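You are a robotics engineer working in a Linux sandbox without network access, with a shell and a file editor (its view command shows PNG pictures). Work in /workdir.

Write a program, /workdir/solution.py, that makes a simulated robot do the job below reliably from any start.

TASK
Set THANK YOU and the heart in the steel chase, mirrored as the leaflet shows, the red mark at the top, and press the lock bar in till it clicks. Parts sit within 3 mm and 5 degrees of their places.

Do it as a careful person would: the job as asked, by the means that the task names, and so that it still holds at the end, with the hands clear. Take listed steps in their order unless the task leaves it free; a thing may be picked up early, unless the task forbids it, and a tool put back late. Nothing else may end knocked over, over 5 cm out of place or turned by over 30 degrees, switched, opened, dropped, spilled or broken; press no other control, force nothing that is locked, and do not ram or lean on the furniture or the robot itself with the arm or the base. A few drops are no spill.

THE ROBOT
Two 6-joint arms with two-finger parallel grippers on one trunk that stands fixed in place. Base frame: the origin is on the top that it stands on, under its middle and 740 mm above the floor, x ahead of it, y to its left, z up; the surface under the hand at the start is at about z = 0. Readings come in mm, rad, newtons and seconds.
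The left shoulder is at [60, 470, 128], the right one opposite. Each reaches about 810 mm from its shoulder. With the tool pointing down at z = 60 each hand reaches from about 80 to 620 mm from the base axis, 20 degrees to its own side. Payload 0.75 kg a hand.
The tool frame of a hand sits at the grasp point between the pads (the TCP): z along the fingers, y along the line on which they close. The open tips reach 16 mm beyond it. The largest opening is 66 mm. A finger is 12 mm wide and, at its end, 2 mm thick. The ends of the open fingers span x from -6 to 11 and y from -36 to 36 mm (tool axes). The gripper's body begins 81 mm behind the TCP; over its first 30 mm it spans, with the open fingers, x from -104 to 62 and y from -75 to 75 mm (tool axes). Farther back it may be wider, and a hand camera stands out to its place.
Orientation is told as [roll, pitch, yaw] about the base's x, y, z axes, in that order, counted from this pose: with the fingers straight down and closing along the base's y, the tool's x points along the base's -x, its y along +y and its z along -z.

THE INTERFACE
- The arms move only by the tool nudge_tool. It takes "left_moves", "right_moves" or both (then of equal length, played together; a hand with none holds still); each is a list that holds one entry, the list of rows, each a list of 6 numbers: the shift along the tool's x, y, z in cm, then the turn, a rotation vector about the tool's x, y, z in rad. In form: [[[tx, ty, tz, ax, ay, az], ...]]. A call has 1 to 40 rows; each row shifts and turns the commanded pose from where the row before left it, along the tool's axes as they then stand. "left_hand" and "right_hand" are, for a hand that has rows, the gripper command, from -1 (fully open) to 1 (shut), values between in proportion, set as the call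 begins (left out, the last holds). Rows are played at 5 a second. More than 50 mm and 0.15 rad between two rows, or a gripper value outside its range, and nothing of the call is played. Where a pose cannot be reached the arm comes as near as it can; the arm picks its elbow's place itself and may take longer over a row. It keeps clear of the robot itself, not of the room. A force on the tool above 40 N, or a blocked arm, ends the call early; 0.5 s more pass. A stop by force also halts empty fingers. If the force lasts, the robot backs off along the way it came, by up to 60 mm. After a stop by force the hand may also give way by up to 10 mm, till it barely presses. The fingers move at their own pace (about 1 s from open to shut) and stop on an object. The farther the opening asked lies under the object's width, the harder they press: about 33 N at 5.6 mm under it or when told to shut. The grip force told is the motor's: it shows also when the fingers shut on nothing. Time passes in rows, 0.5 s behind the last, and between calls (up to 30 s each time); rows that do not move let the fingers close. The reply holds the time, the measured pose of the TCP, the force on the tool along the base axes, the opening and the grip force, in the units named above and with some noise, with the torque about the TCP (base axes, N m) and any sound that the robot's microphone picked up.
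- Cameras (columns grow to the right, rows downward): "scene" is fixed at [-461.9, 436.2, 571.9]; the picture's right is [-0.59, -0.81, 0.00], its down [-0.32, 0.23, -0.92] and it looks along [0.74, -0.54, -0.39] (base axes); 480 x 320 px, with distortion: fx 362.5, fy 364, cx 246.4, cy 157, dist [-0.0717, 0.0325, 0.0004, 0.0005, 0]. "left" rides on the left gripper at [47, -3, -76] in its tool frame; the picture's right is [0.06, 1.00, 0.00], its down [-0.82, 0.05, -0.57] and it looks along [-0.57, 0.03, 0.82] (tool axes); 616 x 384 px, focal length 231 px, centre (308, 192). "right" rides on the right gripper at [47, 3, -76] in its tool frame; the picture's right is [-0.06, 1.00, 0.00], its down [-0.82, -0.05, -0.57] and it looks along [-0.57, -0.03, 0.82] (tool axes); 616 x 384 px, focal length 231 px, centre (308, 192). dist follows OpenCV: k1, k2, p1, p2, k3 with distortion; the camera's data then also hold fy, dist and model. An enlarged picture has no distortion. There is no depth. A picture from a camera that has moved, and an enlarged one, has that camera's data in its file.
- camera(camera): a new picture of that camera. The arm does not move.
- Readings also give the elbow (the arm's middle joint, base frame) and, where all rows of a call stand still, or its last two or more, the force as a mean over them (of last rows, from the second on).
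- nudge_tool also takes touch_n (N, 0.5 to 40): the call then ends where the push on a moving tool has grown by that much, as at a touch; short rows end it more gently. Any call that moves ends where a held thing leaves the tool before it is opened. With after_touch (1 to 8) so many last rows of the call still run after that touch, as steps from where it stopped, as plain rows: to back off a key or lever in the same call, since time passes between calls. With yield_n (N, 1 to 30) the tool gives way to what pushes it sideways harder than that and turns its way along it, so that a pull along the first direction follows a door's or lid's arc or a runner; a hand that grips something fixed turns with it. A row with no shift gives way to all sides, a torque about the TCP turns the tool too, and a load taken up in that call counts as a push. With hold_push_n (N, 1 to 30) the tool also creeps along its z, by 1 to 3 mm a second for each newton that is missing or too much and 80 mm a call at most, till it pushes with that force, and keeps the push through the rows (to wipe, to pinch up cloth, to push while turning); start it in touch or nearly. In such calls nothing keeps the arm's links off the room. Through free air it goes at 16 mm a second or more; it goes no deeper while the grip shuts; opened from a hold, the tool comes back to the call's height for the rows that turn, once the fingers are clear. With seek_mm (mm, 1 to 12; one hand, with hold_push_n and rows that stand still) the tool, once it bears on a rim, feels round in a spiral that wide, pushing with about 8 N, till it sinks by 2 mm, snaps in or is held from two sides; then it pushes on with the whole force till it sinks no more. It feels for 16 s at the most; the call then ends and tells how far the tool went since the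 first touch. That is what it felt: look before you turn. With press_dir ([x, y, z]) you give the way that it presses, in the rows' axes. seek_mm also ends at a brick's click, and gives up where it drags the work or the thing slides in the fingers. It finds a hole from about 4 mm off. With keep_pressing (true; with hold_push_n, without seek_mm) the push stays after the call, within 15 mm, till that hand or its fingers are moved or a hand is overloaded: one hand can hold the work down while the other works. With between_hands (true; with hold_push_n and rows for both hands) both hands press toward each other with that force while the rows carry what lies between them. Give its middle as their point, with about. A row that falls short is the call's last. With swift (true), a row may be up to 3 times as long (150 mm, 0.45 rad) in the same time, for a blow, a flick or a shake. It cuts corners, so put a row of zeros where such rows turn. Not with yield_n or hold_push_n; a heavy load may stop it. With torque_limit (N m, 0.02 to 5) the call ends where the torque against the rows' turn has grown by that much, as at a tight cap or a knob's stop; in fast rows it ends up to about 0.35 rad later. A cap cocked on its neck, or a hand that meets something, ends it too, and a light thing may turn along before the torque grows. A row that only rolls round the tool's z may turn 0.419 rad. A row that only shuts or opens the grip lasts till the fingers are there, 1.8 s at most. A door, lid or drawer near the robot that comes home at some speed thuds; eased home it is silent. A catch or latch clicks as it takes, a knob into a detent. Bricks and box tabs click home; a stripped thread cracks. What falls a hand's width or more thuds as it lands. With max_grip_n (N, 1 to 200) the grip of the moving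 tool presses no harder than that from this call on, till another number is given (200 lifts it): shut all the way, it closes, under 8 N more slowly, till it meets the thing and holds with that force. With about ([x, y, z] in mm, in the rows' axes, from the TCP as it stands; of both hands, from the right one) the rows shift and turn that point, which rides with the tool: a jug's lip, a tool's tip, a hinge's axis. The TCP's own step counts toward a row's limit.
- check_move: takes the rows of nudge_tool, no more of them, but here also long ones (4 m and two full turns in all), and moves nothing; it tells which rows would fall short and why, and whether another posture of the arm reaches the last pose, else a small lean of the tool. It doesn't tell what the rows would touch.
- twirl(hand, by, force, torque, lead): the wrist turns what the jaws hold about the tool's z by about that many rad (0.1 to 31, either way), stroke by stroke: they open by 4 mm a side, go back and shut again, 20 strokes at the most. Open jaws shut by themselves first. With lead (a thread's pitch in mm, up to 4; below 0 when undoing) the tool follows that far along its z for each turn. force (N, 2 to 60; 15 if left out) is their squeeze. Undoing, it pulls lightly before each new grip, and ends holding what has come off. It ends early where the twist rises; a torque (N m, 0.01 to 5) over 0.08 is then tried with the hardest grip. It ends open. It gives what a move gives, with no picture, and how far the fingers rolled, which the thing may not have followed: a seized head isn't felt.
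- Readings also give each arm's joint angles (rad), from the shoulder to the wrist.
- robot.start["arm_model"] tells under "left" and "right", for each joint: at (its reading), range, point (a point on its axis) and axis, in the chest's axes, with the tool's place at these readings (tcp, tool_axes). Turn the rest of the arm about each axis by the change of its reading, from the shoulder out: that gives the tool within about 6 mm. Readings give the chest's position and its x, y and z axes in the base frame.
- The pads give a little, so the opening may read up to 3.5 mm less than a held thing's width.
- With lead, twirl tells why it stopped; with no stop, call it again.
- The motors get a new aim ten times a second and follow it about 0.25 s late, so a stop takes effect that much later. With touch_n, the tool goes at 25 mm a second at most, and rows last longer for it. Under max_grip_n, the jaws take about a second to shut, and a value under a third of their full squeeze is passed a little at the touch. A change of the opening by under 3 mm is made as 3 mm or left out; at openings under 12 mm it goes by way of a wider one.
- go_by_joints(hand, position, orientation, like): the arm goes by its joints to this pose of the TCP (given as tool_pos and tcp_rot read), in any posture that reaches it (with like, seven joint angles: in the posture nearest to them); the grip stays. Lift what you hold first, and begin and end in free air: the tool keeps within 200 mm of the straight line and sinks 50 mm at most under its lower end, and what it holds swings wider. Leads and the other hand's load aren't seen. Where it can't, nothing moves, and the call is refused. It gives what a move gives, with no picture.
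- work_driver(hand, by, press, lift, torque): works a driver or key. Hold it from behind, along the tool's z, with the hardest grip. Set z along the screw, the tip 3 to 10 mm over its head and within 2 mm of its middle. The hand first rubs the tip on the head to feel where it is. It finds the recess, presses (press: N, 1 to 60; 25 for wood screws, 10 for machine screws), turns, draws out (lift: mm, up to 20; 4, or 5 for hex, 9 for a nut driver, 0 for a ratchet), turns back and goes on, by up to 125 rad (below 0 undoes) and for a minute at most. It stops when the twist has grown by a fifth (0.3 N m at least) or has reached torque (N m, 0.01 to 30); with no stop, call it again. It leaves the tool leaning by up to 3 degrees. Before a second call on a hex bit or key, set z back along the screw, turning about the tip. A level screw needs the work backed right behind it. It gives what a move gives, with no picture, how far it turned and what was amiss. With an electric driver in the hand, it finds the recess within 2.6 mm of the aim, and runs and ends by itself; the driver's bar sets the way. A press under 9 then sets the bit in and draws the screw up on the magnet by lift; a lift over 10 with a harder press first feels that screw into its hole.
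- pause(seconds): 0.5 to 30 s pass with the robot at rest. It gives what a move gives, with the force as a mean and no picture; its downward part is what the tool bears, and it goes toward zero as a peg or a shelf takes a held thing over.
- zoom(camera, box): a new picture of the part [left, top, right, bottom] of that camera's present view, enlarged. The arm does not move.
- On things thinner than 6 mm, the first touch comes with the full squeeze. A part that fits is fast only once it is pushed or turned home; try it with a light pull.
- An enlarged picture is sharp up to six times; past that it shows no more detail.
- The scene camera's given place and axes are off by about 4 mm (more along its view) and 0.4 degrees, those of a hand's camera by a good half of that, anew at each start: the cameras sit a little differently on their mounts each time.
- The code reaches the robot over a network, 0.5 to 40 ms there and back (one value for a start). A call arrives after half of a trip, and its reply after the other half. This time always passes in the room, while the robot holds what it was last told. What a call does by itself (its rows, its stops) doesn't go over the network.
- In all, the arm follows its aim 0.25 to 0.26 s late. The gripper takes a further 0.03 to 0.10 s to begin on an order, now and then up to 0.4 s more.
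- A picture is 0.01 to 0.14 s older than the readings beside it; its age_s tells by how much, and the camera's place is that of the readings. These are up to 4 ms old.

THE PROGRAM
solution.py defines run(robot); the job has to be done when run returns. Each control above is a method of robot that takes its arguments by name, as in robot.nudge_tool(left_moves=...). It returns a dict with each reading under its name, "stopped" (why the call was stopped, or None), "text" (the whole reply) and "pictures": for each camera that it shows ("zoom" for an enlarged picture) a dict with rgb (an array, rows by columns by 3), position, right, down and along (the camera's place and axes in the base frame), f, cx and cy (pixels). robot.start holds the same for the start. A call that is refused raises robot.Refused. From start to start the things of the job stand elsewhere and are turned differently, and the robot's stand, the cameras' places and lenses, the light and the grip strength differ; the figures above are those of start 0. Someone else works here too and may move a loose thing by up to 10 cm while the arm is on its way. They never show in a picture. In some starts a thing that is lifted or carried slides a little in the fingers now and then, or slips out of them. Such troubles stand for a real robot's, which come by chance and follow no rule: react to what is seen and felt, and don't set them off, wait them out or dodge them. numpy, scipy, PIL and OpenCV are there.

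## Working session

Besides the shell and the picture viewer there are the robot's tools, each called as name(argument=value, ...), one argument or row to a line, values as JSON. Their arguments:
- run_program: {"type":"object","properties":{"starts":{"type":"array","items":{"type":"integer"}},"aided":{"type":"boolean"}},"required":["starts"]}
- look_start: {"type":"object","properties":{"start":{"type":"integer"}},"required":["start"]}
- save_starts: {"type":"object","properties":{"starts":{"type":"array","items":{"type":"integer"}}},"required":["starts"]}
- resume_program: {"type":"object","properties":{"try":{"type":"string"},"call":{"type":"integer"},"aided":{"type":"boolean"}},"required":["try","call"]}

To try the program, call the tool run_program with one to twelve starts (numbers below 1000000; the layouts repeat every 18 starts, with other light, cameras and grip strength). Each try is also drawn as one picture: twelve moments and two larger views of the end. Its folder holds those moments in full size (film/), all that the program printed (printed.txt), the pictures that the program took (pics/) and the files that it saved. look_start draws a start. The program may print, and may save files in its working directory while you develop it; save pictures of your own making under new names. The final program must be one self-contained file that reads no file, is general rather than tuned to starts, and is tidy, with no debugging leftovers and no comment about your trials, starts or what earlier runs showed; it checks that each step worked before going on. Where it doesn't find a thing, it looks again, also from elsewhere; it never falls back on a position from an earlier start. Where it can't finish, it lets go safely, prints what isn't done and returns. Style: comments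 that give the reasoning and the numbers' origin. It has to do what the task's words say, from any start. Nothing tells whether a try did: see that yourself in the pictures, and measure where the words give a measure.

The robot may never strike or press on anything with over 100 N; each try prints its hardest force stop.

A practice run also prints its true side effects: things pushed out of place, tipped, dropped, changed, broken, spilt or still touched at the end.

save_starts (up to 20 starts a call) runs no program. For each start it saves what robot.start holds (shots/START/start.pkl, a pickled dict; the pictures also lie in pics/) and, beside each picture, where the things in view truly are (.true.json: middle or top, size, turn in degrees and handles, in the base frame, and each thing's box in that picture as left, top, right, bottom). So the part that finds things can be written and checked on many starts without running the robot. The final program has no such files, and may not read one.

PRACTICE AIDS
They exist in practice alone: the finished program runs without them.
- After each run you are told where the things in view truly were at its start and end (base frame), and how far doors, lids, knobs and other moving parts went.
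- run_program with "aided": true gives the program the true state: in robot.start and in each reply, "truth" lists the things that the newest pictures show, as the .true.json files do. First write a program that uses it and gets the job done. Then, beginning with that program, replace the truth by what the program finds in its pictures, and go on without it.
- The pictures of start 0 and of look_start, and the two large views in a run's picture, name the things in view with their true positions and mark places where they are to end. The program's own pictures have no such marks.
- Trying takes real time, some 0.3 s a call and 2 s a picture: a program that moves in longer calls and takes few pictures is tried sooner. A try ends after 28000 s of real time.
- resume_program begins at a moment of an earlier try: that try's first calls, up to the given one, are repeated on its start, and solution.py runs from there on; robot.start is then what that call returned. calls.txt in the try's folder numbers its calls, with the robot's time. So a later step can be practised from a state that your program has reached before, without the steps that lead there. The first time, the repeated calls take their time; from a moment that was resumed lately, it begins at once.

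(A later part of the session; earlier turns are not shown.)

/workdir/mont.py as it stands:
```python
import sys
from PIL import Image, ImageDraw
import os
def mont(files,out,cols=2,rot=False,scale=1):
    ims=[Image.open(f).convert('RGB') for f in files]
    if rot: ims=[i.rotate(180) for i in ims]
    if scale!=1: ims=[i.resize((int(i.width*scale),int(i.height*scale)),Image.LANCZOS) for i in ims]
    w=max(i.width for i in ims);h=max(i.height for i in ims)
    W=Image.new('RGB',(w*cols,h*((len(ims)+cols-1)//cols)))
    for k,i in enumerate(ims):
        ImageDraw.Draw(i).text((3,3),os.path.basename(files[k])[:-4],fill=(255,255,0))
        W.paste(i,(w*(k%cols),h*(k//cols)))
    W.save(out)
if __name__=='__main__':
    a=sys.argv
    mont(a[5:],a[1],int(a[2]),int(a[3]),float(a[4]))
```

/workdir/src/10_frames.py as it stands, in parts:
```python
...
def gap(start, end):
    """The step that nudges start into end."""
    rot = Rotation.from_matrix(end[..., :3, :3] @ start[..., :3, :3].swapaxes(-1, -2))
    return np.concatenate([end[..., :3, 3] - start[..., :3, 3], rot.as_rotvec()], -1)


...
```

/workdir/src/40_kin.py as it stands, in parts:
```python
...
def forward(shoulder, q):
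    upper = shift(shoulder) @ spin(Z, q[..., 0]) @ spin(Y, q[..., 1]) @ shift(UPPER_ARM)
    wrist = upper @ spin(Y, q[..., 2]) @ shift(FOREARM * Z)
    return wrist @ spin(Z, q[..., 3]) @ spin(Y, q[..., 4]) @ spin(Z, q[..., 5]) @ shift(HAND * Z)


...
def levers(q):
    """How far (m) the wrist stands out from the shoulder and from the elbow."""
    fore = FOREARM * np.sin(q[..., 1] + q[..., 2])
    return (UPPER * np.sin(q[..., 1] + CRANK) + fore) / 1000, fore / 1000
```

```bash
cd /workdir; head -60 runs/007_start0/printed.txt | cut -c1-200; cat plot.py; cat > dev/an_lag.py <<'E'
exec(open('/workdir/dev/base.py').read())
np.set_printoptions(precision=1)
for s in range(3):
  L=pickle.load(open(f'/workdir/runs/007_start{s}/log.pkl','rb'))
  for h in ('left','right'):
    E=[e for e in L if e['h']==h];qc=np.array([e['qc'] for e in E]);qm=np.array([e['qm'] for e in E]);lag=(qc-qm)*1e3
    d=np.r_[np.zeros((1,6)),np.diff(qm,axis=0)]*1e3;ls,le=levers(qm);w=np.array([e['tag']=='walk' for e in E]);o=''
    for j in range(6):
        ok=w&(abs(d[:,j])>8);sg=np.sign(d[:,j]);lv=ls if j==1 else le
        A=np.c_[np.ones(len(sg)),sg] if j not in (1,2) else np.c_[np.ones(len(sg)),sg,lv-(0.45 if j==1 else .27),sg*(lv-(0.45 if j==1 else .27))]
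        x=np.linalg.lstsq(A[ok],lag[ok,j],rcond=None)[0];o+=' | %s sd %.1f'%(x,(A@x-lag[:,j])[ok].std())
    print(s,h,o)
    if s==0 and h=='left':
        for e,l,dd in zip(E,lag,d):
            if e['tag'] in('fine','rest'):print(e['tag'],((e['qc']-e['q0'])*1e3),'moved',dd,'lag',l,e['F'])
E
python3 dev/an_lag.py
```

```text
clock: 1.3
left_tool_pos: [346.0, 77.0, 242.5]
left_tcp_rot: [0.01, 0.007, -0.002]
left_wrist_force: [0.9, -0.8, 1.7]
left_ft_torque: [0.1, 0.09, -0.03]
left_gripper_width: 66.0
left_finger_force: 0.1
left_joint angles: [0.942, 0.518, 0.0, 0.771, 0.0, 1.864, 0.939]
left_elbow: [178.1, 307.9, 359.2]
right_tool_pos: [300.7, -259.7, 141.2]
right_tcp_rot: [-0.019, 0.024, 0.002]
right_wrist_force: [4.2, 3.7, 0.7]
right_ft_torque: [-0.08, 0.11, -0.02]
right_gripper_width: 66.0
right_finger_force: 0.0
right_joint angles: [0.717, -0.066, 0.0, 1.943, 0.002, 1.295, 0.714]
right_elbow: [90.3, -444.1, 431.1]
chest position: [-0.0, -0.1, 128.0]
chest axes: [[1.0, 0.0, 0.0], [0.0, 1.0, 0.0], [0.0, 0.0, 1.0]]
[  1.6 -30.2   3.   -1.4  -3.3   4.2]
clock: 3.4
left_tool_pos: [299.8, 258.6, 141.1]
left_tcp_rot: [0.023, 0.023, 0.002]
left_wrist_force: [4.4, -4.0, 0.4]
left_ft_torque: [0.07, 0.05, 0.01]
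left_gripper_width: 66.0
left_finger_force: 0.1
left_joint angles: [0.723, -0.065, 0.0, 1.943, -0.002, 1.295, 0.724]
left_elbow: [90.2, 443.8, 430.9]
right_tool_pos: [300.2, -260.1, 140.5]
right_tcp_rot: [-0.019, 0.023, 0.002]
right_wrist_force: [4.2, 3.4, 1.0]
right_ft_torque: [-0.12, 0.14, -0.01]
right_gripper_width: 66.0
right_finger_force: 0.1
right_joint angles: [0.717, -0.066, 0.0, 1.946, 0.002, 1.293, 0.714]
right_elbow: [90.3, -444.1, 431.1]
chest position: [-0.0, -0.1, 128.0]
chest axes: [[1.0, 0.0, 0.0], [0.0, 1.0, 0.0], [0.0, 0.0, 1.0]]
[  4.9 -31.7   4.3  -2.   -5.    7.2]
["left joints allow a turn about the tool's z of: [2.967, -2.967]", "right joints allow a turn about the tool's z of: [2.967, -2.967]"]
["left joints allow a turn about the tool's z of: [2.967, -2.967]", "right joints allow a turn about the tool's z of: [2.967, -2.967]"]
["left joints allow a turn about the tool's z of: [2.967, -2.967]", "right joints allow a turn about the tool's z of: [2.967, -2.967]"]
["left joints allow a turn about the tool's z of: [2.967, -2.967]", "right joints allow a turn about the tool's z of: [2.967, -2.967]"]
["left joints allow a turn about the tool's z of: [2.967, -2.967]", "right joints allow a turn about the tool's z of: [2.967, -2.967]"]
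["left joints allow a turn about the tool's z of: [2.967, -2.967]", "right joints allow a turn about the tool's z of: [2.967, -2.967]"]
["left joints allow a turn about the tool's z of: [2.967, -2.967]", "right joints allow a turn about the tool's z of: [2.967, -2.967]"]
["left joints allow a turn about the tool's z of: [2.967, -2.967]", "right joints allow a turn about the tool's z of: [2.967, -2.967]"]
["left joints allow a turn about the tool's z of: [2.967, -2.967]", "right joints allow a turn about the tool's z of: [2.967, -2.967]"]
["left joints allow a turn about the tool's z of: [2.967, -2.967]", "right joints allow a turn about the tool's z of: [2.967, -2.967]"]
["left joints allow a turn about the tool's z of: [2.967, -2.967]", "right joints allow a turn about the tool's z of: [2.967, -2.967]"]
["left joints allow a turn about the tool's z of: [2.967, -2.967]", "right joints allow a turn about the tool's z of: [2.967, -2.967]"]
["left joints allow a turn about the tool's z of: [2.967, -2.967]", "right joints allow a turn about the tool's z of: [2.967, -2.967]"]
["left joints allow a turn about the tool's z of: [2.967, -2.967]", "right joints allow a turn about the tool's z of: [2.967, -2.967]"]
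["left joints allow a turn about the tool's z of: [2.967, -2.967]", "right joints allow a turn about the tool's z of: [2.967, -2.967]"]
["left joints allow a turn about the tool's z of: [2.967, -2.967]", "right joints allow a turn about the tool's z of: [2.967, -2.967]"]
["left joints allow a turn about the tool's z of: [2.967, -2.967]", "right joints allow a turn about the tool's z of: [2.967, -2.967]"]
["left joints allow a turn about the tool's z of: [2.967, -2.967]", "right joints allow a turn about the tool's z of: [2.967, -2.967]"]
["left joints allow a turn about the tool's z of: [2.967, -2.967]", "right joints allow a turn about the tool's z of: [2.967, -2.967]"]
["left joints allow a turn about the tool's z of: [2.967, -2.967]", "right joints allow a turn about the tool's z of: [2.967, -2.967]"]
import numpy as np, cv2
def panel(series,title='',w=420,h=280,lines=False):
    im=np.full((h,w,3),255,np.uint8);X=np.concatenate([np.ravel(s[0]) for s in series]);Y=np.concatenate([np.ravel(s[1]) for s in series])
    x0,x1,y0,y1=X.min(),X.max()+1e-9,Y.min(),Y.max()+1e-9
    f=lambda x,y:(int(45+(x-x0)/(x1-x0)*(w-60)),int(h-25-(y-y0)/(y1-y0)*(h-50)))
    for t in np.linspace(0,1,5):
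        y=y0+t*(y1-y0);cv2.line(im,f(x0,y),f(x1,y),(225,225,225));cv2.putText(im,f'{y:.3g}',(2,f(x0,y)[1]+4),0,.35,(0,0,0))
        x=x0+t*(x1-x0);cv2.putText(im,f'{x:.3g}',(f(x,y0)[0]-12,h-8),0,.35,(0,0,0))
    if y0<0<y1: cv2.line(im,f(x0,0),f(x1,0),(150,150,150))
    cols=[(220,0,0),(0,0,220),(0,150,0),(200,120,0),(150,0,150),(0,150,150),(90,90,90),(255,120,180)]
    for k,s in enumerate(series):
        p=[f(x,y) for x,y in zip(s[0],s[1])]
        for a in p: cv2.circle(im,a,2,cols[k%8],-1)
        if lines:
            for a,b in zip(p,p[1:]):cv2.line(im,a,b,cols[k%8])
    cv2.putText(im,title,(50,14),0,.45,(0,0,0));return im
0 left  | [0.5 1.8] sd 1.5 | [-21.5  18.8 -62.3  33.2] sd 3.6 | [  -3.8    4.8 -293.7  -60.8] sd 12.5 | [-0.9  1.6] sd 2.2 | [0.1 3.8] sd 6.9 | [0.5 3.8] sd 3.1
fine [ 2.  6. -5.  3.  3.  3.] moved [ 2.7  4.3  2.1 -0.2 -1.4 -0.2] lag [  1.4   0.6 -21.1   1.1  11.8  -1. ] [-5.2, 2.2, -1.0]
fine [ 2.  6. -5.  3.  3.  3.] moved [  0.9  11.4 -11.8   4.7  11.6   0.5] lag [  2.5  -4.8 -14.3  -0.5   3.2   1.5] [-6.5, 3.2, -2.1]
fine [ 2.  6. -5.  3.  3.  3.] moved [ 4.8  2.7 -1.5 -0.1  0.9  3.8] lag [ -0.3  -1.4 -17.9   2.6   5.3   0.7] [-5.9, 1.9, -1.0]
fine [ 2.  6. -5.  3.  3.  3.] moved [-0.3  8.3 -9.4  7.   4.4  0.2] lag [  2.   -3.7 -13.5  -1.5   3.9   3.6] [-5.7, 1.8, -0.3]
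fine [ 2.  6. -5.  3.  3.  3.] moved [ 0.3  2.6 -1.1  1.   0.5 -1.9] lag [  3.7  -0.4 -17.4   0.6   6.5   8.5] [-4.9, 1.6, -0.6]
fine [ 2.  6. -5.  3.  3.  3.] moved [ 1.   6.5 -4.2  4.9  3.   6.9] lag [  4.7  -0.9 -18.1  -1.3   6.4   4.6] [-6.6, 1.9, -1.6]
fine [ 2.  6. -5.  3.  3.  3.] moved [ 2.5  3.4 -1.9 -0.1  0.6  2.5] lag [  4.2   1.7 -21.3   1.7   8.9   5.1] [-6.0, 2.6, -0.2]
fine [ 2.  6. -5.  3.  3.  3.] moved [ 1.8  7.4 -6.   5.   1.7  0.8] lag [  4.4   0.3 -20.3  -0.3  10.1   7.2] [-6.6, 3.1, -1.8]
fine [ 2.  6. -5.  3.  3.  3.] moved [  3.2   9.9 -12.3   5.    9.6   9.2] lag [  3.2  -3.6 -13.   -2.3   3.5   1.1] [-6.3, 2.9, -2.5]
fine [-2. -6.  5. -3. -3. -3.] moved [ 0.1  0.5 -0.8 -2.   0.3  0.4] lag [  1.1 -10.1  -7.1  -3.3   0.2  -2.4] [-0.7, 0.3, -0.2]
fine [-2. -6.  5. -3. -3. -3.] moved [-0.5 -0.2  3.8 -3.1 -6.7 -6.8] lag [ -0.4 -15.9  -5.9  -3.2   3.9   1.5] [3.5, -2.0, 1.3]
fine [-2. -6.  5. -3. -3. -3.] moved [-4.1  0.6  1.1 -3.2  1.1 -3.5] lag [  1.7 -22.5  -2.   -3.   -0.2   2. ] [4.9, -2.5, 0.8]
fine [-2. -6.  5. -3. -3. -3.] moved [-0.6  1.4  4.  -0.2  0.6 -0.5] lag [  0.3 -29.8  -1.   -5.9  -3.8  -0.5] [5.7, -1.6, 0.7]
fine [-2. -6.  5. -3. -3. -3.] moved [-0.5 -1.2  3.1 -6.2 -0.   0.7] lag [ -1.2 -34.6   0.9  -2.7  -6.8  -4.2] [5.5, -2.1, 1.2]
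fine [-2. -6.  5. -3. -3. -3.] moved [-3.3 -1.   9.2 -5.2 -9.5 -6. ] lag [  0.  -39.6  -3.3  -0.4  -0.3  -1.2] [6.7, -1.9, 0.3]
fine [-2. -6.  5. -3. -3. -3.] moved [-2.3 -2.7  3.3 -0.  -0.7 -2.3] lag [  0.3 -42.9  -1.6  -3.4  -2.7  -1.9] [7.5, -3.8, 1.2]
fine [-2. -6.  5. -3. -3. -3.] moved [-1.2 -9.5  9.5  0.1 -7.3 -8.1] lag [ -0.4 -39.4  -6.1  -6.5   1.6   3.2] [8.2, -3.9, 0.6]
fine [-2. -6.  5. -3. -3. -3.] moved [ 0.1 -6.4  3.2 -9.  -2.1  1. ] lag [ -2.6 -39.   -4.3  -0.6   0.8  -0.9] [8.4, -3.6, 0.5]
rest [0. 0. 0. 0. 0. 0.] moved [-0.2 -0.8  0.5  0.   0.2 -0.2] lag [ -2.4 -38.2  -4.9  -0.6   0.5  -0.7] [6.7, -3.2, 1.1]
rest [0. 0. 0. 0. 0. 0.] moved [-0.2 -0.7  0.8 -0.  -0.1 -0.2] lag [ -2.2 -37.5  -5.6  -0.6   0.6  -0.5] [6.3, -2.7, -0.6]
rest [0. 0. 0. 0. 0. 0.] moved [ 0.1 -0.6  0.3  0.   0.3  0.1] lag [ -2.3 -36.9  -5.9  -0.6   0.3  -0.6] [6.1, -2.7, 0.3]
fine [ 2.  6. -5.  3.  3.  3.] moved [-0.3 -1.2  0.9 -1.  -5.7  4.2] lag [  0.9 -37.3  -7.7   1.2  -7.3   3.5] [1.7, -1.4, -1.0]
fine [ 2.  6. -5.  3.  3.  3.] moved [ 0.2 -0.3 -4.5  6.2  1.1  2.8] lag [  2.8 -31.   -8.1  -2.   -5.4   3.8] [-3.3, 2.1, -3.3]
fine [ 2.  6. -5.  3.  3.  3.] moved [ 1.8 -0.1 -1.8  0.1 -0.1 -0.3] lag [  3.  -24.8 -11.4   0.9  -2.3   7.1] [-2.0, -0.3, -0.9]
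fine [ 2.  6. -5.  3.  3.  3.] moved [ 1.3 -1.4 -3.9  6.6  2.4  7.4] lag [  3.7 -17.4 -12.5  -2.7  -1.7   2.7] [-4.0, 2.5, -1.6]
fine [ 2.  6. -5.  3.  3.  3.] moved [  2.1   1.5 -10.7  -0.    5.1   0.2] lag [  3.6 -12.9  -6.8   0.3  -3.8   5.5] [-6.1, 3.7, -1.6]
fine [ 2.  6. -5.  3.  3.  3.] moved [  1.4   2.6 -10.3   7.    6.8   2.6] lag [ 4.2 -9.5 -1.6 -3.7 -7.6  5.9] [-6.5, 4.2, -0.6]
fine [ 2.  6. -5.  3.  3.  3.] moved [ 1.1 -1.3  3.   1.5 -3.6 -1.7] lag [ 5.1 -2.2 -9.5 -2.3 -0.9 10.6] [-4.2, 2.0, 1.5]
fine [ 2.  6. -5.  3.  3.  3.] moved [ 3.4 11.8 -8.4  2.5  5.4 10.6] lag [ 3.8 -8.  -6.2 -1.8 -3.3  3. ] [-4.2, 3.6, -0.2]
fine [ 2.  6. -5.  3.  3.  3.] moved [ 4.3  2.3 -0.8 -1.5 -0.6  4.9] lag [  1.4  -4.4 -10.4   2.7   0.3   1.1] [-5.2, 4.3, -0.5]
fine [-2. -6.  5. -3. -3. -3.] moved [-0.   0.5 -0.9  0.   0.4 -0. ] lag [ -0.5 -10.9  -4.5  -0.3  -3.1  -1.8] [-3.3, 2.5, -0.4]
fine [-2. -6.  5. -3. -3. -3.] moved [-3.7  0.9 -1.6  0.6  2.7 -1.9] lag [  1.2 -17.8   2.1  -3.8  -8.8  -3. ] [-4.1, 4.5, -0.9]
fine [-2. -6.  5. -3. -3. -3.] moved [-0.6 -0.6  1.1 -2.5 -2.4 -7.9] lag [ -0.3 -23.1   6.   -4.4  -9.5   2. ] [3.1, -1.5, 1.7]
fine [-2. -6.  5. -3. -3. -3.] moved [ -1.3   0.4  13.2  -6.5 -13.7  -1. ] lag [ -1.  -29.6  -2.3  -0.9   1.3  -0.1] [5.3, -4.6, 1.8]
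fine [-2. -6.  5. -3. -3. -3.] moved [-2.6 -1.   1.7 -0.1 -0.7  0.5] lag [ -0.4 -34.6   1.   -3.7  -1.   -3.6] [3.3, -1.6, -0.5]
fine [-2. -6.  5. -3. -3. -3.] moved [-1.9  0.1  8.5 -6.5 -2.7 -8.1] lag [ -0.4 -40.7  -2.5  -0.2  -1.3   1.5] [4.7, -3.1, -0.7]
fine [-2. -6.  5. -3. -3. -3.] moved [-3.2  0.2 -0.7  1.2  0.5 -0.8] lag [  0.8 -46.9   3.2  -4.5  -4.8  -0.6] [6.4, -3.9, -1.6]
fine [-2. -6.  5. -3. -3. -3.] moved [ 0.2 -6.1  7.2 -6.  -3.2  0.4] lag [ -1.4 -46.8   1.   -1.5  -4.6  -4. ] [7.2, -5.3, -0.1]
fine [-2. -6.  5. -3. -3. -3.] moved [-1.4 -4.4  3.9 -4.6 -1.6 -0.8] lag [ -2.  -48.3   2.1   0.1  -6.   -6.2] [9.0, -4.7, -0.4]
rest [0. 0. 0. 0. 0. 0.] moved [-0.2 -0.8  0.6  0.1  0.2 -0.3] lag [ -1.7 -47.6   1.5   0.   -6.2  -5.9] [7.4, -5.1, -0.4]
rest [0. 0. 0. 0. 0. 0.] moved [-0.2 -0.8  0.4  0.1  0.4 -0.3] lag [ -1.5 -46.7   1.1  -0.1  -6.6  -5.6] [6.1, -4.5, -0.4]
rest [0. 0. 0. 0. 0. 0.] moved [-0.2 -1.3  1.3  0.1  0.1 -0.2] lag [ -1.3 -45.4  -0.2  -0.1  -6.7  -5.4] [5.3, -3.9, -0.7]
0 right  | [0.3 1.6] sd 2.0 | [-24.2  19.3 -84.1  26.1] sd 4.3 | [ -2.6   3.2  -9.6 116.9] sd 12.4 | [0.2 1.7] sd 2.4 | [-3.3  2.9] sd 5.1 | [-0.4  2.6] sd 3.6
1 left  | [1.3 2.5] sd 2.1 | [-23.3  15.4 -84.2 -41.7] sd 11.0 | [   4.    -0.4 -349.    71. ] sd 18.7 | [-0.8  1.2] sd 2.5 | [-3.1  1.8] sd 9.7 | [0.5 1.8] sd 3.7
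1 right  | [-0.3  2.5] sd 1.7 | [-22.3  13.5 -78.5 -18.5] sd 9.7 | [-5.5  3.2 89.4 45.2] sd 13.0 | [0.2 2.1] sd 2.5 | [-4.3  3.4] sd 5.4 | [0.1 2.6] sd 3.7
2 left  | [0.8 2.9] sd 2.6 | [-20.5  14.7 -63.5  -3.8] sd 7.7 | [  -1.8    0.4 -265.4  -15.8] sd 18.9 | [-1.6  2.3] sd 2.4 | [-0.4  2.8] sd 9.7 | [1.3 2.9] sd 3.4
2 right  | [0.1 2.8] sd 1.9 | [-23.4  11.7 -64.5 -44.8] sd 15.8 | [  0.7   1.2 -63.1  26.5] sd 14.5 | [0.1 2. ] sd 2.1 | [-3.6  0.8] sd 6.6 | [0.4 4.2] sd 3.3
```

```bash
cd /workdir; grep -v "joints allow" runs/007_start1/printed.txt | grep -v "^left_\|^right_\|^chest" | cut -c1-250; python3 - <<'E'
exec(open('/workdir/dev/base.py').read())
np.set_printoptions(precision=0)
SH=dict(left=np.array([60,470,128.]),right=np.array([60,-470,128.]))
L=pickle.load(open(f'/workdir/runs/007_start1/log.pkl','rb'))
E=[e for e in L if e['h']=='left'];pm=None
for e in E:
    if e['tag'] in('walk','big'):
        print(e['tag'],np.degrees(e['qc']),'dcmd',(e['qc']-e['q0'])[:5]*1e3,'lag',(e['qc']-e['qm'])*1e3,'dp',gap(forward(SH['left'],e['qc']),forward(SH['left'],e['qm']))*[1,1,1,1e3,1e3,1e3],np.array(e['F']))
E
```

```text
clock: 1.4
[ -3.9 -27.    1.4   2.   -4.   -1.3]
clock: 3.7
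[  0.1 -31.4   1.5   2.2  -1.4  -0.8]
(86, -64, 20) 0 every row is in reach
(86, -64, 20) 1.57 every row is in reach
(86, -64, 20) 3 every row is in reach
(60, -64, 20) 0 right hand would fall short: row 3 (row 3: the arm would meet the robot's body; short by 28.0 mm and 0.0 rad; no clear posture reaches the last pose from here; it does with the tool turned by [0.0, 0.524, 0.0] rad about the base axes)
(95, 27, 20) 0 every row is in reach
(95, 27, 20) 1.57 right hand would fall short: row 3 (row 3: the arm would meet the robot's body; short by 22.0 mm and 0.0 rad; no clear posture reaches the last pose from here; it does with the tool turned by [-0.192, 0.192, 0.0] rad about the base 
(95, 27, 20) 3 right hand would fall short: row 3 (row 3: the arm would meet the robot's body; short by 14.0 mm and 0.0 rad; no clear posture reaches the last pose from here; it does with the tool turned by [-0.209, -0.157, 0.0] rad about the base ax
(23, -223, 20) 0 every row is in reach
big [-26.  -8. 118.   0.  70.  -0.] dcmd [269. -40. 113.   0. -74.] lag [  3. -25.   1.   2.  -6.   1.] dp [-1. -1. -7. 11. 28. -1.] [ 6. -3. -0.]
walk [-26.  -5. 116.   3.  69.  -0.] dcmd [  1.  45. -43.  45. -19.] lag [  4.   3. -13.   4.  -7.  -3.] dp [-6.  1. -3.  4. 16. -5.] [-5.  2.  0.]
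walk [-26.  -6. 117.  -0.  68.  -1.] dcmd [-11. -16.  19. -50. -18.] lag [ -3. -14.   6.  -3. -14.  -3.] dp [-0.  2. -3. 12. 18. -1.] [ 3. -1.  1.]
walk [-24.  -7. 118.  -1.  68.   3.] dcmd [ 38.  -6.  29. -18.   3.] lag [  3. -20.   4.  -0.  -5.  -1.] dp [-0. -1. -5.  9. 19. -4.] [ 4. -3.  1.]
walk [-27.  -8. 118.  -3.  71.   2.] dcmd [-55. -20. -10. -21.  48.] lag [ -1. -31.  -6.  -3.  -2.   1.] dp [ -2.   2. -11.  20.  34.   0.] [ 2. -0. -3.]
walk [-27.  -6. 119.   2.  68.   2.] dcmd [  6.  29.  27.  72. -45.] lag [ 4. -2.  2.  2. -7.  1.] dp [-1. -1.  0.  1.  6. -3.] [ 1. -1.  3.]
walk [-27. -11. 119.   1.  72.  -1.] dcmd [  8. -81.  -5.  -7.  64.] lag [  4. -30.  -4.  -2.  -0.  -3.] dp [-1. -0. -9. 17. 29. -7.] [ 3. -2. -2.]
walk [-24.  -8. 119.  -3.  71.   2.] dcmd [ 37.  42.  -7. -70. -16.] lag [  0.   4. -10.   1.  -4.  -1.] dp [-4.  1. -1.  3.  9. -1.] [-3.  1.  0.]
walk [-25. -10. 120.  -2.  69.  -1.] dcmd [ -4. -36.  28.  14. -30.] lag [ -2. -30.   4.  -0.  -7.  -5.] dp [ 0.  0. -8. 13. 29. -3.] [ 5. -2.  0.]
big [-26.  -3. 115.   0.  51.  -0.] dcmd [ -20.  121.  -93.   34. -311.] lag [  0.   1. -17.   1.  -7.   7.] dp [-6.  3. -6.  7. 22.  7.] [-5.  2. -2.]
walk [-27.  -3. 114.   1.  52.  -0.] dcmd [-24.  13. -14.  23.  15.] lag [  1.   2. -17.  -1.   2.   0.] dp [-4.  2. -5.  7. 11. -1.] [-4.  2. -1.]
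walk [-24.  -5. 113.  -2.  50.   2.] dcmd [ 53. -39. -15. -65. -40.] lag [  4. -33. -16.  -4.  -2.   4.] dp [ -5.   1. -19.  24.  46.  -2.] [ 1. -1. -3.]
walk [-25.  -1. 117.  -1.  51.  -1.] dcmd [-25.  60.  56.  29.  19.] lag [-6.  3.  3.  4. -4. -9.] dp [ 1.  1.  2. -2. -2. -2.] [1. 0. 2.]
walk [-24.  -2. 117.   1.  52.   2.] dcmd [23. -7.  8. 39. 15.] lag [ 6. -3.  4. -1.  0.  9.] dp [ 0. -2.  0. -1. -1.  3.] [-0. -1.  3.]
walk [-26.  -2. 114.   2.  51.  -2.] dcmd [-28.   1. -60.   1.  -7.] lag [ -1.  -3. -11.  -0. -10.   0.] dp [-5.  3. -5. 10. 22.  2.] [-4.  2. -1.]
walk [-27.  -4. 113.   2.  51.   3.] dcmd [-19. -39.  -8.   7. -14.] lag [  2. -29. -15.  -3.  -6.   4.] dp [ -5.   2. -17.  24.  43.   1.] [ 1. -0. -3.]
walk [-27.  -1. 117.  -1.  52.  -1.] dcmd [  1.  60.  63. -48.  25.] lag [ 2.  3. -2.  2. -1. -4.] dp [-1. -1.  0. -1.  0. -5.] [-1. -1.  1.]
walk [-25.  -4. 113.   2.  48.  -1.] dcmd [ 33. -55. -66.  55. -62.] lag [  9. -30. -19.  -3.  -3.   9.] dp [ -7.  -1. -19.  22.  47.  -2.] [ 1. -1. -3.]
big [-26.  19.  82.   0.  78.  -0.] dcmd [ -15.  405. -535.  -41.  519.] lag [ -3.   0. -17.  -4.   7.   1.] dp [-2.  3. -5.  8.  6.  3.] [-6.  4. -2.]
walk [-26.  21.  79.  -0.  77.  -0.] dcmd [ -8.  26. -57.  -5. -13.] lag [ -3.  -4. -10.  -0.  -7.  -2.] dp [-3.  3. -5. 10. 19.  1.] [-7.  4. -1.]
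walk [-25.  21.  83.  -1.  80.  -1.] dcmd [ 30.  -3.  69. -16.  41.] lag [ 3. -8. -4. -0.  3. -3.] dp [-1. -1. -4.  3.  7. -6.] [ 1. -1.  2.]
walk [-27.  18.  84.   0.  76.   3.] dcmd [-50. -55.   9.  28. -62.] lag [ -2. -41.  -1.  -0.  -5.  10.] dp [ -1.   1. -19.  21.  41.  12.] [ 8. -3.  1.]
walk [-27.  18.  80.   0.  78.   3.] dcmd [  1.  -1. -58.  -3.  29.] lag [ -1. -41. -13.  -2.   1.   1.] dp [ -2.   2. -23.  26.  46.   2.] [ 1. -0. -3.]
walk [-27.  19.  80.   1.  77.  -1.] dcmd [  4.  19. -12.   6. -19.] lag [  1. -21. -16.  -0.  -1.  -7.] dp [ -4.   1. -15.  18.  34.  -7.] [-5.  2. -3.]
walk [-26.  20.  80.  -1.  75.  -2.] dcmd [ 19.  32.   8. -21. -24.] lag [  2.   3. -10.  -4.   3.  -3.] dp [-2.  1. -1.  5.  1. -5.] [-0. -0.  2.]
walk [-25.  17.  80.   3.  80.  -1.] dcmd [ 24. -62.  -8.  58.  73.] lag [  3. -46.  -7.   1.  -1.   6.] dp [ -1.  -1. -23.  21.  50.   3.] [-0. -0. -3.]
walk [-24.  20.  80.  -2.  78.  -2.] dcmd [  6.  56.   3. -85. -29.] lag [ 2. -6. -3. -1. -3. -1.] dp [-1. -0. -4.  6. 10. -3.] [-3.  1.  1.]
big [-30.  35.  57.   0.  88.  -0.] dcmd [-100.  255. -391.   39.  173.] lag [ -4.  -6. -11.   5.   2.   3.] dp [-1.  2. -7.  4. 16.  7.] [-10.   6.  -3.]
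walk [-29.  36.  55.  -3.  85.   3.] dcmd [ 10.  19. -40. -48. -43.] lag [  4.  -5. -13.  -4.   1.   3.] dp [-3.  0. -7. 12. 13. -0.] [-9.  5. -3.]
walk [-30.  37.  56.   1.  85.  -2.] dcmd [-1. 25. 22. 73. -0.] lag [ 1. -4. -5.  2.  1. -4.] dp [-1. -1. -4.  2.  8. -5.] [-5.  2. -1.]
walk [-31.  35.  58.  -0.  88.   0.] dcmd [-22. -40.  25. -26.  36.] lag [ -2. -44.  -1.  -2.   2.   1.] dp [  0.   2. -23.  24.  35.   3.] [ 9. -6. -0.]
walk [-28.  34.  60.  -3.  87.   0.] dcmd [ 41.  -9.  34. -44.  -4.] lag [  4. -44.  -7.  -7.   3.   1.] dp [ -2.   0. -25.  29.  39.  -3.] [11. -6.  1.]
walk [-30.  33.  57.   3.  89.   0.] dcmd [-21. -21. -53.  89.  26.] lag [ -4. -43. -13.   4.   3.   3.] dp [ -1.   2. -26.  22.  48.   7.] [ 8. -4. -1.]
walk [-32.  32.  55.  -2.  91.  -3.] dcmd [-33. -20. -23. -81.  33.] lag [ -3. -43. -18.  -0.   6.  -2.] dp [ -0.   2. -28.  29.  47.   1.] [-1.  2. -4.]
walk [-31.  32.  58.  -3.  86.  -2.] dcmd [ 18.   1.  51.  -9. -92.] lag [  3. -43.  -9.  -3.   3.  -1.] dp [ -1.  -0. -26.  28.  41.  -4.] [11. -6.  1.]
walk [-31.  35.  59.  -1.  87.   2.] dcmd [-6. 52. 20. 22. 21.] lag [-2. -6. -9.  2.  1. -2.] dp [-1.  2. -6.  5. 12.  1.] [-7.  4. -2.]
big [-24.  20.  80.  -2.  78.  -2.] dcmd [ 114. -263.  355.  -15. -152.] lag [  4. -45.   4.  -2.  -9.  -6.] dp [ -1.  -1. -20.  23.  44. -10.] [ 8. -4.  0.]
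big [-38.  56.  19.   0. 106.   0.] dcmd [ -236.   618. -1064.    39.   484.] lag [ -4.   5. -35.   3.  14.   1.] dp [-0.  2. -7.  7. 14.  5.] [-8.  7. -2.]
walk [-39.  55.  18.   1. 104.  -2.] dcmd [-18.  -2. -14.  11. -25.] lag [ -1. -49.  76.  -2. -45.  -3.] dp [ 0.  1. -6. 13. 13. -1.] [1. 0. 2.]
walk [-38.  56.  18.   3. 105.  -1.] dcmd [17. 16. -0. 37. 16.] lag [  0. -17.  -8.   5.   2.   3.] dp [ -1.  -0. -12.  10.  20.   1.] [ 3. -2.  2.]
walk [-37.  55.  17.  -1. 108.   3.] dcmd [ 20. -17. -13. -70.  54.] lag [  3. -46. -15.  -3.   8.  -3.] dp [ -1.  -1. -30.  34.  41.  -5.] [ 8. -6. -1.]
walk [-37.  54.  20.  -2. 105.   0.] dcmd [-10. -19.  53.  -7. -63.] lag [ -1. -63.  66.   1. -41.  -1.] dp [  0.   1. -17.  23.  30.  -2.] [-3.  3. -1.]
walk [-38.  55.  22.  -2. 106.  -3.] dcmd [-15.   7.  32.  -5.  29.] lag [  1. -51.  -7.  -1.   3.   1.] dp [ -1.   1. -31.  36.  43.   1.] [ 4. -3. -2.]
walk [-39.  54.  22.   1. 108.  -3.] dcmd [-19. -14.   2.  56.  25.] lag [ -1. -50.   4.   4.  -3.   5.] dp [ -1.   0. -27.  28.  40.   5.] [ 3. -3. -2.]
walk [-37.  55.  18.   1. 105.   0.] dcmd [ 35.  23. -69.  -2. -56.] lag [  5. -38. -20.  -1.   7.   2.] dp [ -3.  -1. -28.  32.  40.  -3.] [ 9. -8.  1.]
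walk [-39.  55.  19.  -2. 104.  -0.] dcmd [-25.  -5.  14. -55.  -3.] lag [  0. -35. -12.  -1.   5.  -3.] dp [ -0.   0. -23.  27.  31.  -3.] [ 7. -5.  1.]
big [-24.  20.  80.  -2.  78.  -2.] dcmd [ 251. -607. 1060.   -4. -461.] lag [  6. -46.   5.  -5.  -6.  -1.] dp [ -1.  -2. -20.  23.  41.  -8.] [ 8. -4.  1.]
big [-41.  38.  54.  -0.  68.   0.] dcmd [-298.  311. -448.   39. -175.] lag [-1. -5. -8.  0. -9.  5.] dp [-2.  2. -7. 14. 19.  5.] [-5.  5.  1.]
walk [-40.  37.  52.  -3.  67.   2.] dcmd [ 24.  -8. -28. -48. -21.] lag [  2. -15.  -8.  -2. -11.  -4.] dp [ -3.   2. -13.  25.  24.  -6.] [-6.  6. -2.]
walk [-43.  36.  53.   0.  67.   2.] dcmd [-52. -25.   6.  51.   7.] lag [  0. -39.  -3.  -1.  -3.   3.] dp [ -0.   0. -25.  30.  33.   3.] [ 6. -6.  1.]
walk [-42.  38.  56.   2.  70.  -2.] dcmd [11. 40. 56. 40. 51.] lag [ 5. -3. -3. -5.  4.  2.] dp [-1. -1. -3.  5. -1. -3.] [1. 0. 2.]
walk [-40.  39.  53.  -3.  66.   1.] dcmd [ 35.  11. -43. -90. -71.] lag [  4.  -5. -12.  -4. -10.   3.] dp [-4.  2. -8. 20. 18. -2.] [-9.  7. -2.]
walk [-43.  37.  52.   1.  67.  -2.] dcmd [-42. -36. -20.  72.  19.] lag [ -2. -40. -27.   3.   9.  -1.] dp [ -2.   2. -34.  37.  44.   1.] [ 1.  0. -3.]
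walk [-42.  37.  56.  -1.  69.   0.] dcmd [ 17.   1.  55. -43.  33.] lag [  3. -40.  -4.   1.   5.  -0.] dp [ -2.  -1. -25.  26.  29.  -3.] [ 8. -6.  1.]
walk [-40.  39.  53.  -0.  68.   2.] dcmd [ 31.  41. -37.  16. -22.] lag [  2.  -3. -18.  -0.  -1.  -0.] dp [-4.  2. -9. 15. 17. -2.] [-8.  7. -2.]
walk [-43.  37.  54.  -0.  69.  -0.] dcmd [-45. -31.  15.  -5.  13.] lag [  0. -34.  -2.  -4.  -2.  -0.] dp [ -0.   1. -21.  29.  25.  -1.] [ 2. -1. -2.]
big [-24.  20.  80.  -2.  78.  -2.] dcmd [ 320. -303.  444.  -32.  165.] lag [  2. -41.  -4.  -2.   5.  -4.] dp [ -0.  -0. -20.  18.  36.  -6.] [ 5. -3. -0.]
big [-37.  28.  71.  -0.  61.   0.] dcmd [-213.  143. -160.   39. -295.] lag [  1.  -9. -10.  -0.  -4.   6.] dp [-3.  1. -9. 12. 20.  5.] [-5.  4. -1.]
walk [-36.  28.  73.  -1.  61.  -1.] dcmd [ 14.  -2.  34. -14.   4.] lag [  6. -13.   2.  -2.  -4.  -0.] dp [-2. -2. -7. 10. 11. -7.] [ 0. -1. -0.]
walk [-35.  31.  71.   3.  62.   2.] dcmd [  8.  43. -19.  62.  19.] lag [  5.  -6. -12.  -0.  -1.   3.] dp [-4. -0. -8. 11. 16. -2.] [-7.  4. -1.]
walk [-35.  27.  74.  -1.  61.  -2.] dcmd [  2. -64.  43. -59. -23.] lag [  4. -49.   3.  -1.  -4.  -0.] dp [ -2.  -1. -26.  30.  41.  -5.] [ 8. -6. -1.]
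walk [-35.  27.  72.  -2.  60.  -1.] dcmd [ -4.   6. -36. -17. -15.] lag [  2. -41. -10.  -9.  -5.   8.] dp [ -3.   3. -27.  37.  42.   4.] [-1.  1. -4.]
walk [-37.  26.  72.   3.  60.  -2.] dcmd [-35. -30.  10.  73. -13.] lag [ -1. -51.  -1.   0.  -0.  -1.] dp [  0.   0. -29.  32.  42.  -0.] [ 6. -4. -0.]
walk [-37.  26.  72.  -1.  61.   2.] dcmd [  7.   5. -14. -58.  34.] lag [  5. -46.  -9.  -1.  -1.   2.] dp [ -3.  -1. -29.  34.  44.  -3.] [-2.  0. -4.]
walk [-35.  31.  74.   1.  61.  -3.] dcmd [31. 84. 34. 22. -6.] lag [ 9. -6.  6. -3. -2.  6.] dp [-2. -4. -2.  2.  2. -3.] [ 1. -1.  2.]
walk [-38.  28.  73.  -0.  58.  -2.] dcmd [-46. -40.  -9. -16. -50.] lag [ -2. -46.  -3.  -3. -14.   4.] dp [ -3.   4. -27.  39.  48.   5.] [ 0.  0. -3.]
big [-24.  20.  80.  -2.  78.  -2.] dcmd [ 237. -145.  118.  -32.  345.] lag [  5. -39.   1.  -3.   3.  -3.] dp [ -0.  -2. -18.  17.  31.  -8.] [ 7. -4.  0.]
```

```bash
cd /workdir; ls runs/007_start2/film; python3 mont.py pics/m.png 3 0 1.2 shots/{2,5,6,8,11,13}/pics/000_scene.png
```

```text
00_0s.png
01_20s.png
02_38s.png
03_62s.png
04_79s.png
05_99s.png
06_117s.png
07_141s.png
08_166s.png
09_206s.png
10_242s.png
11_277s.png
```

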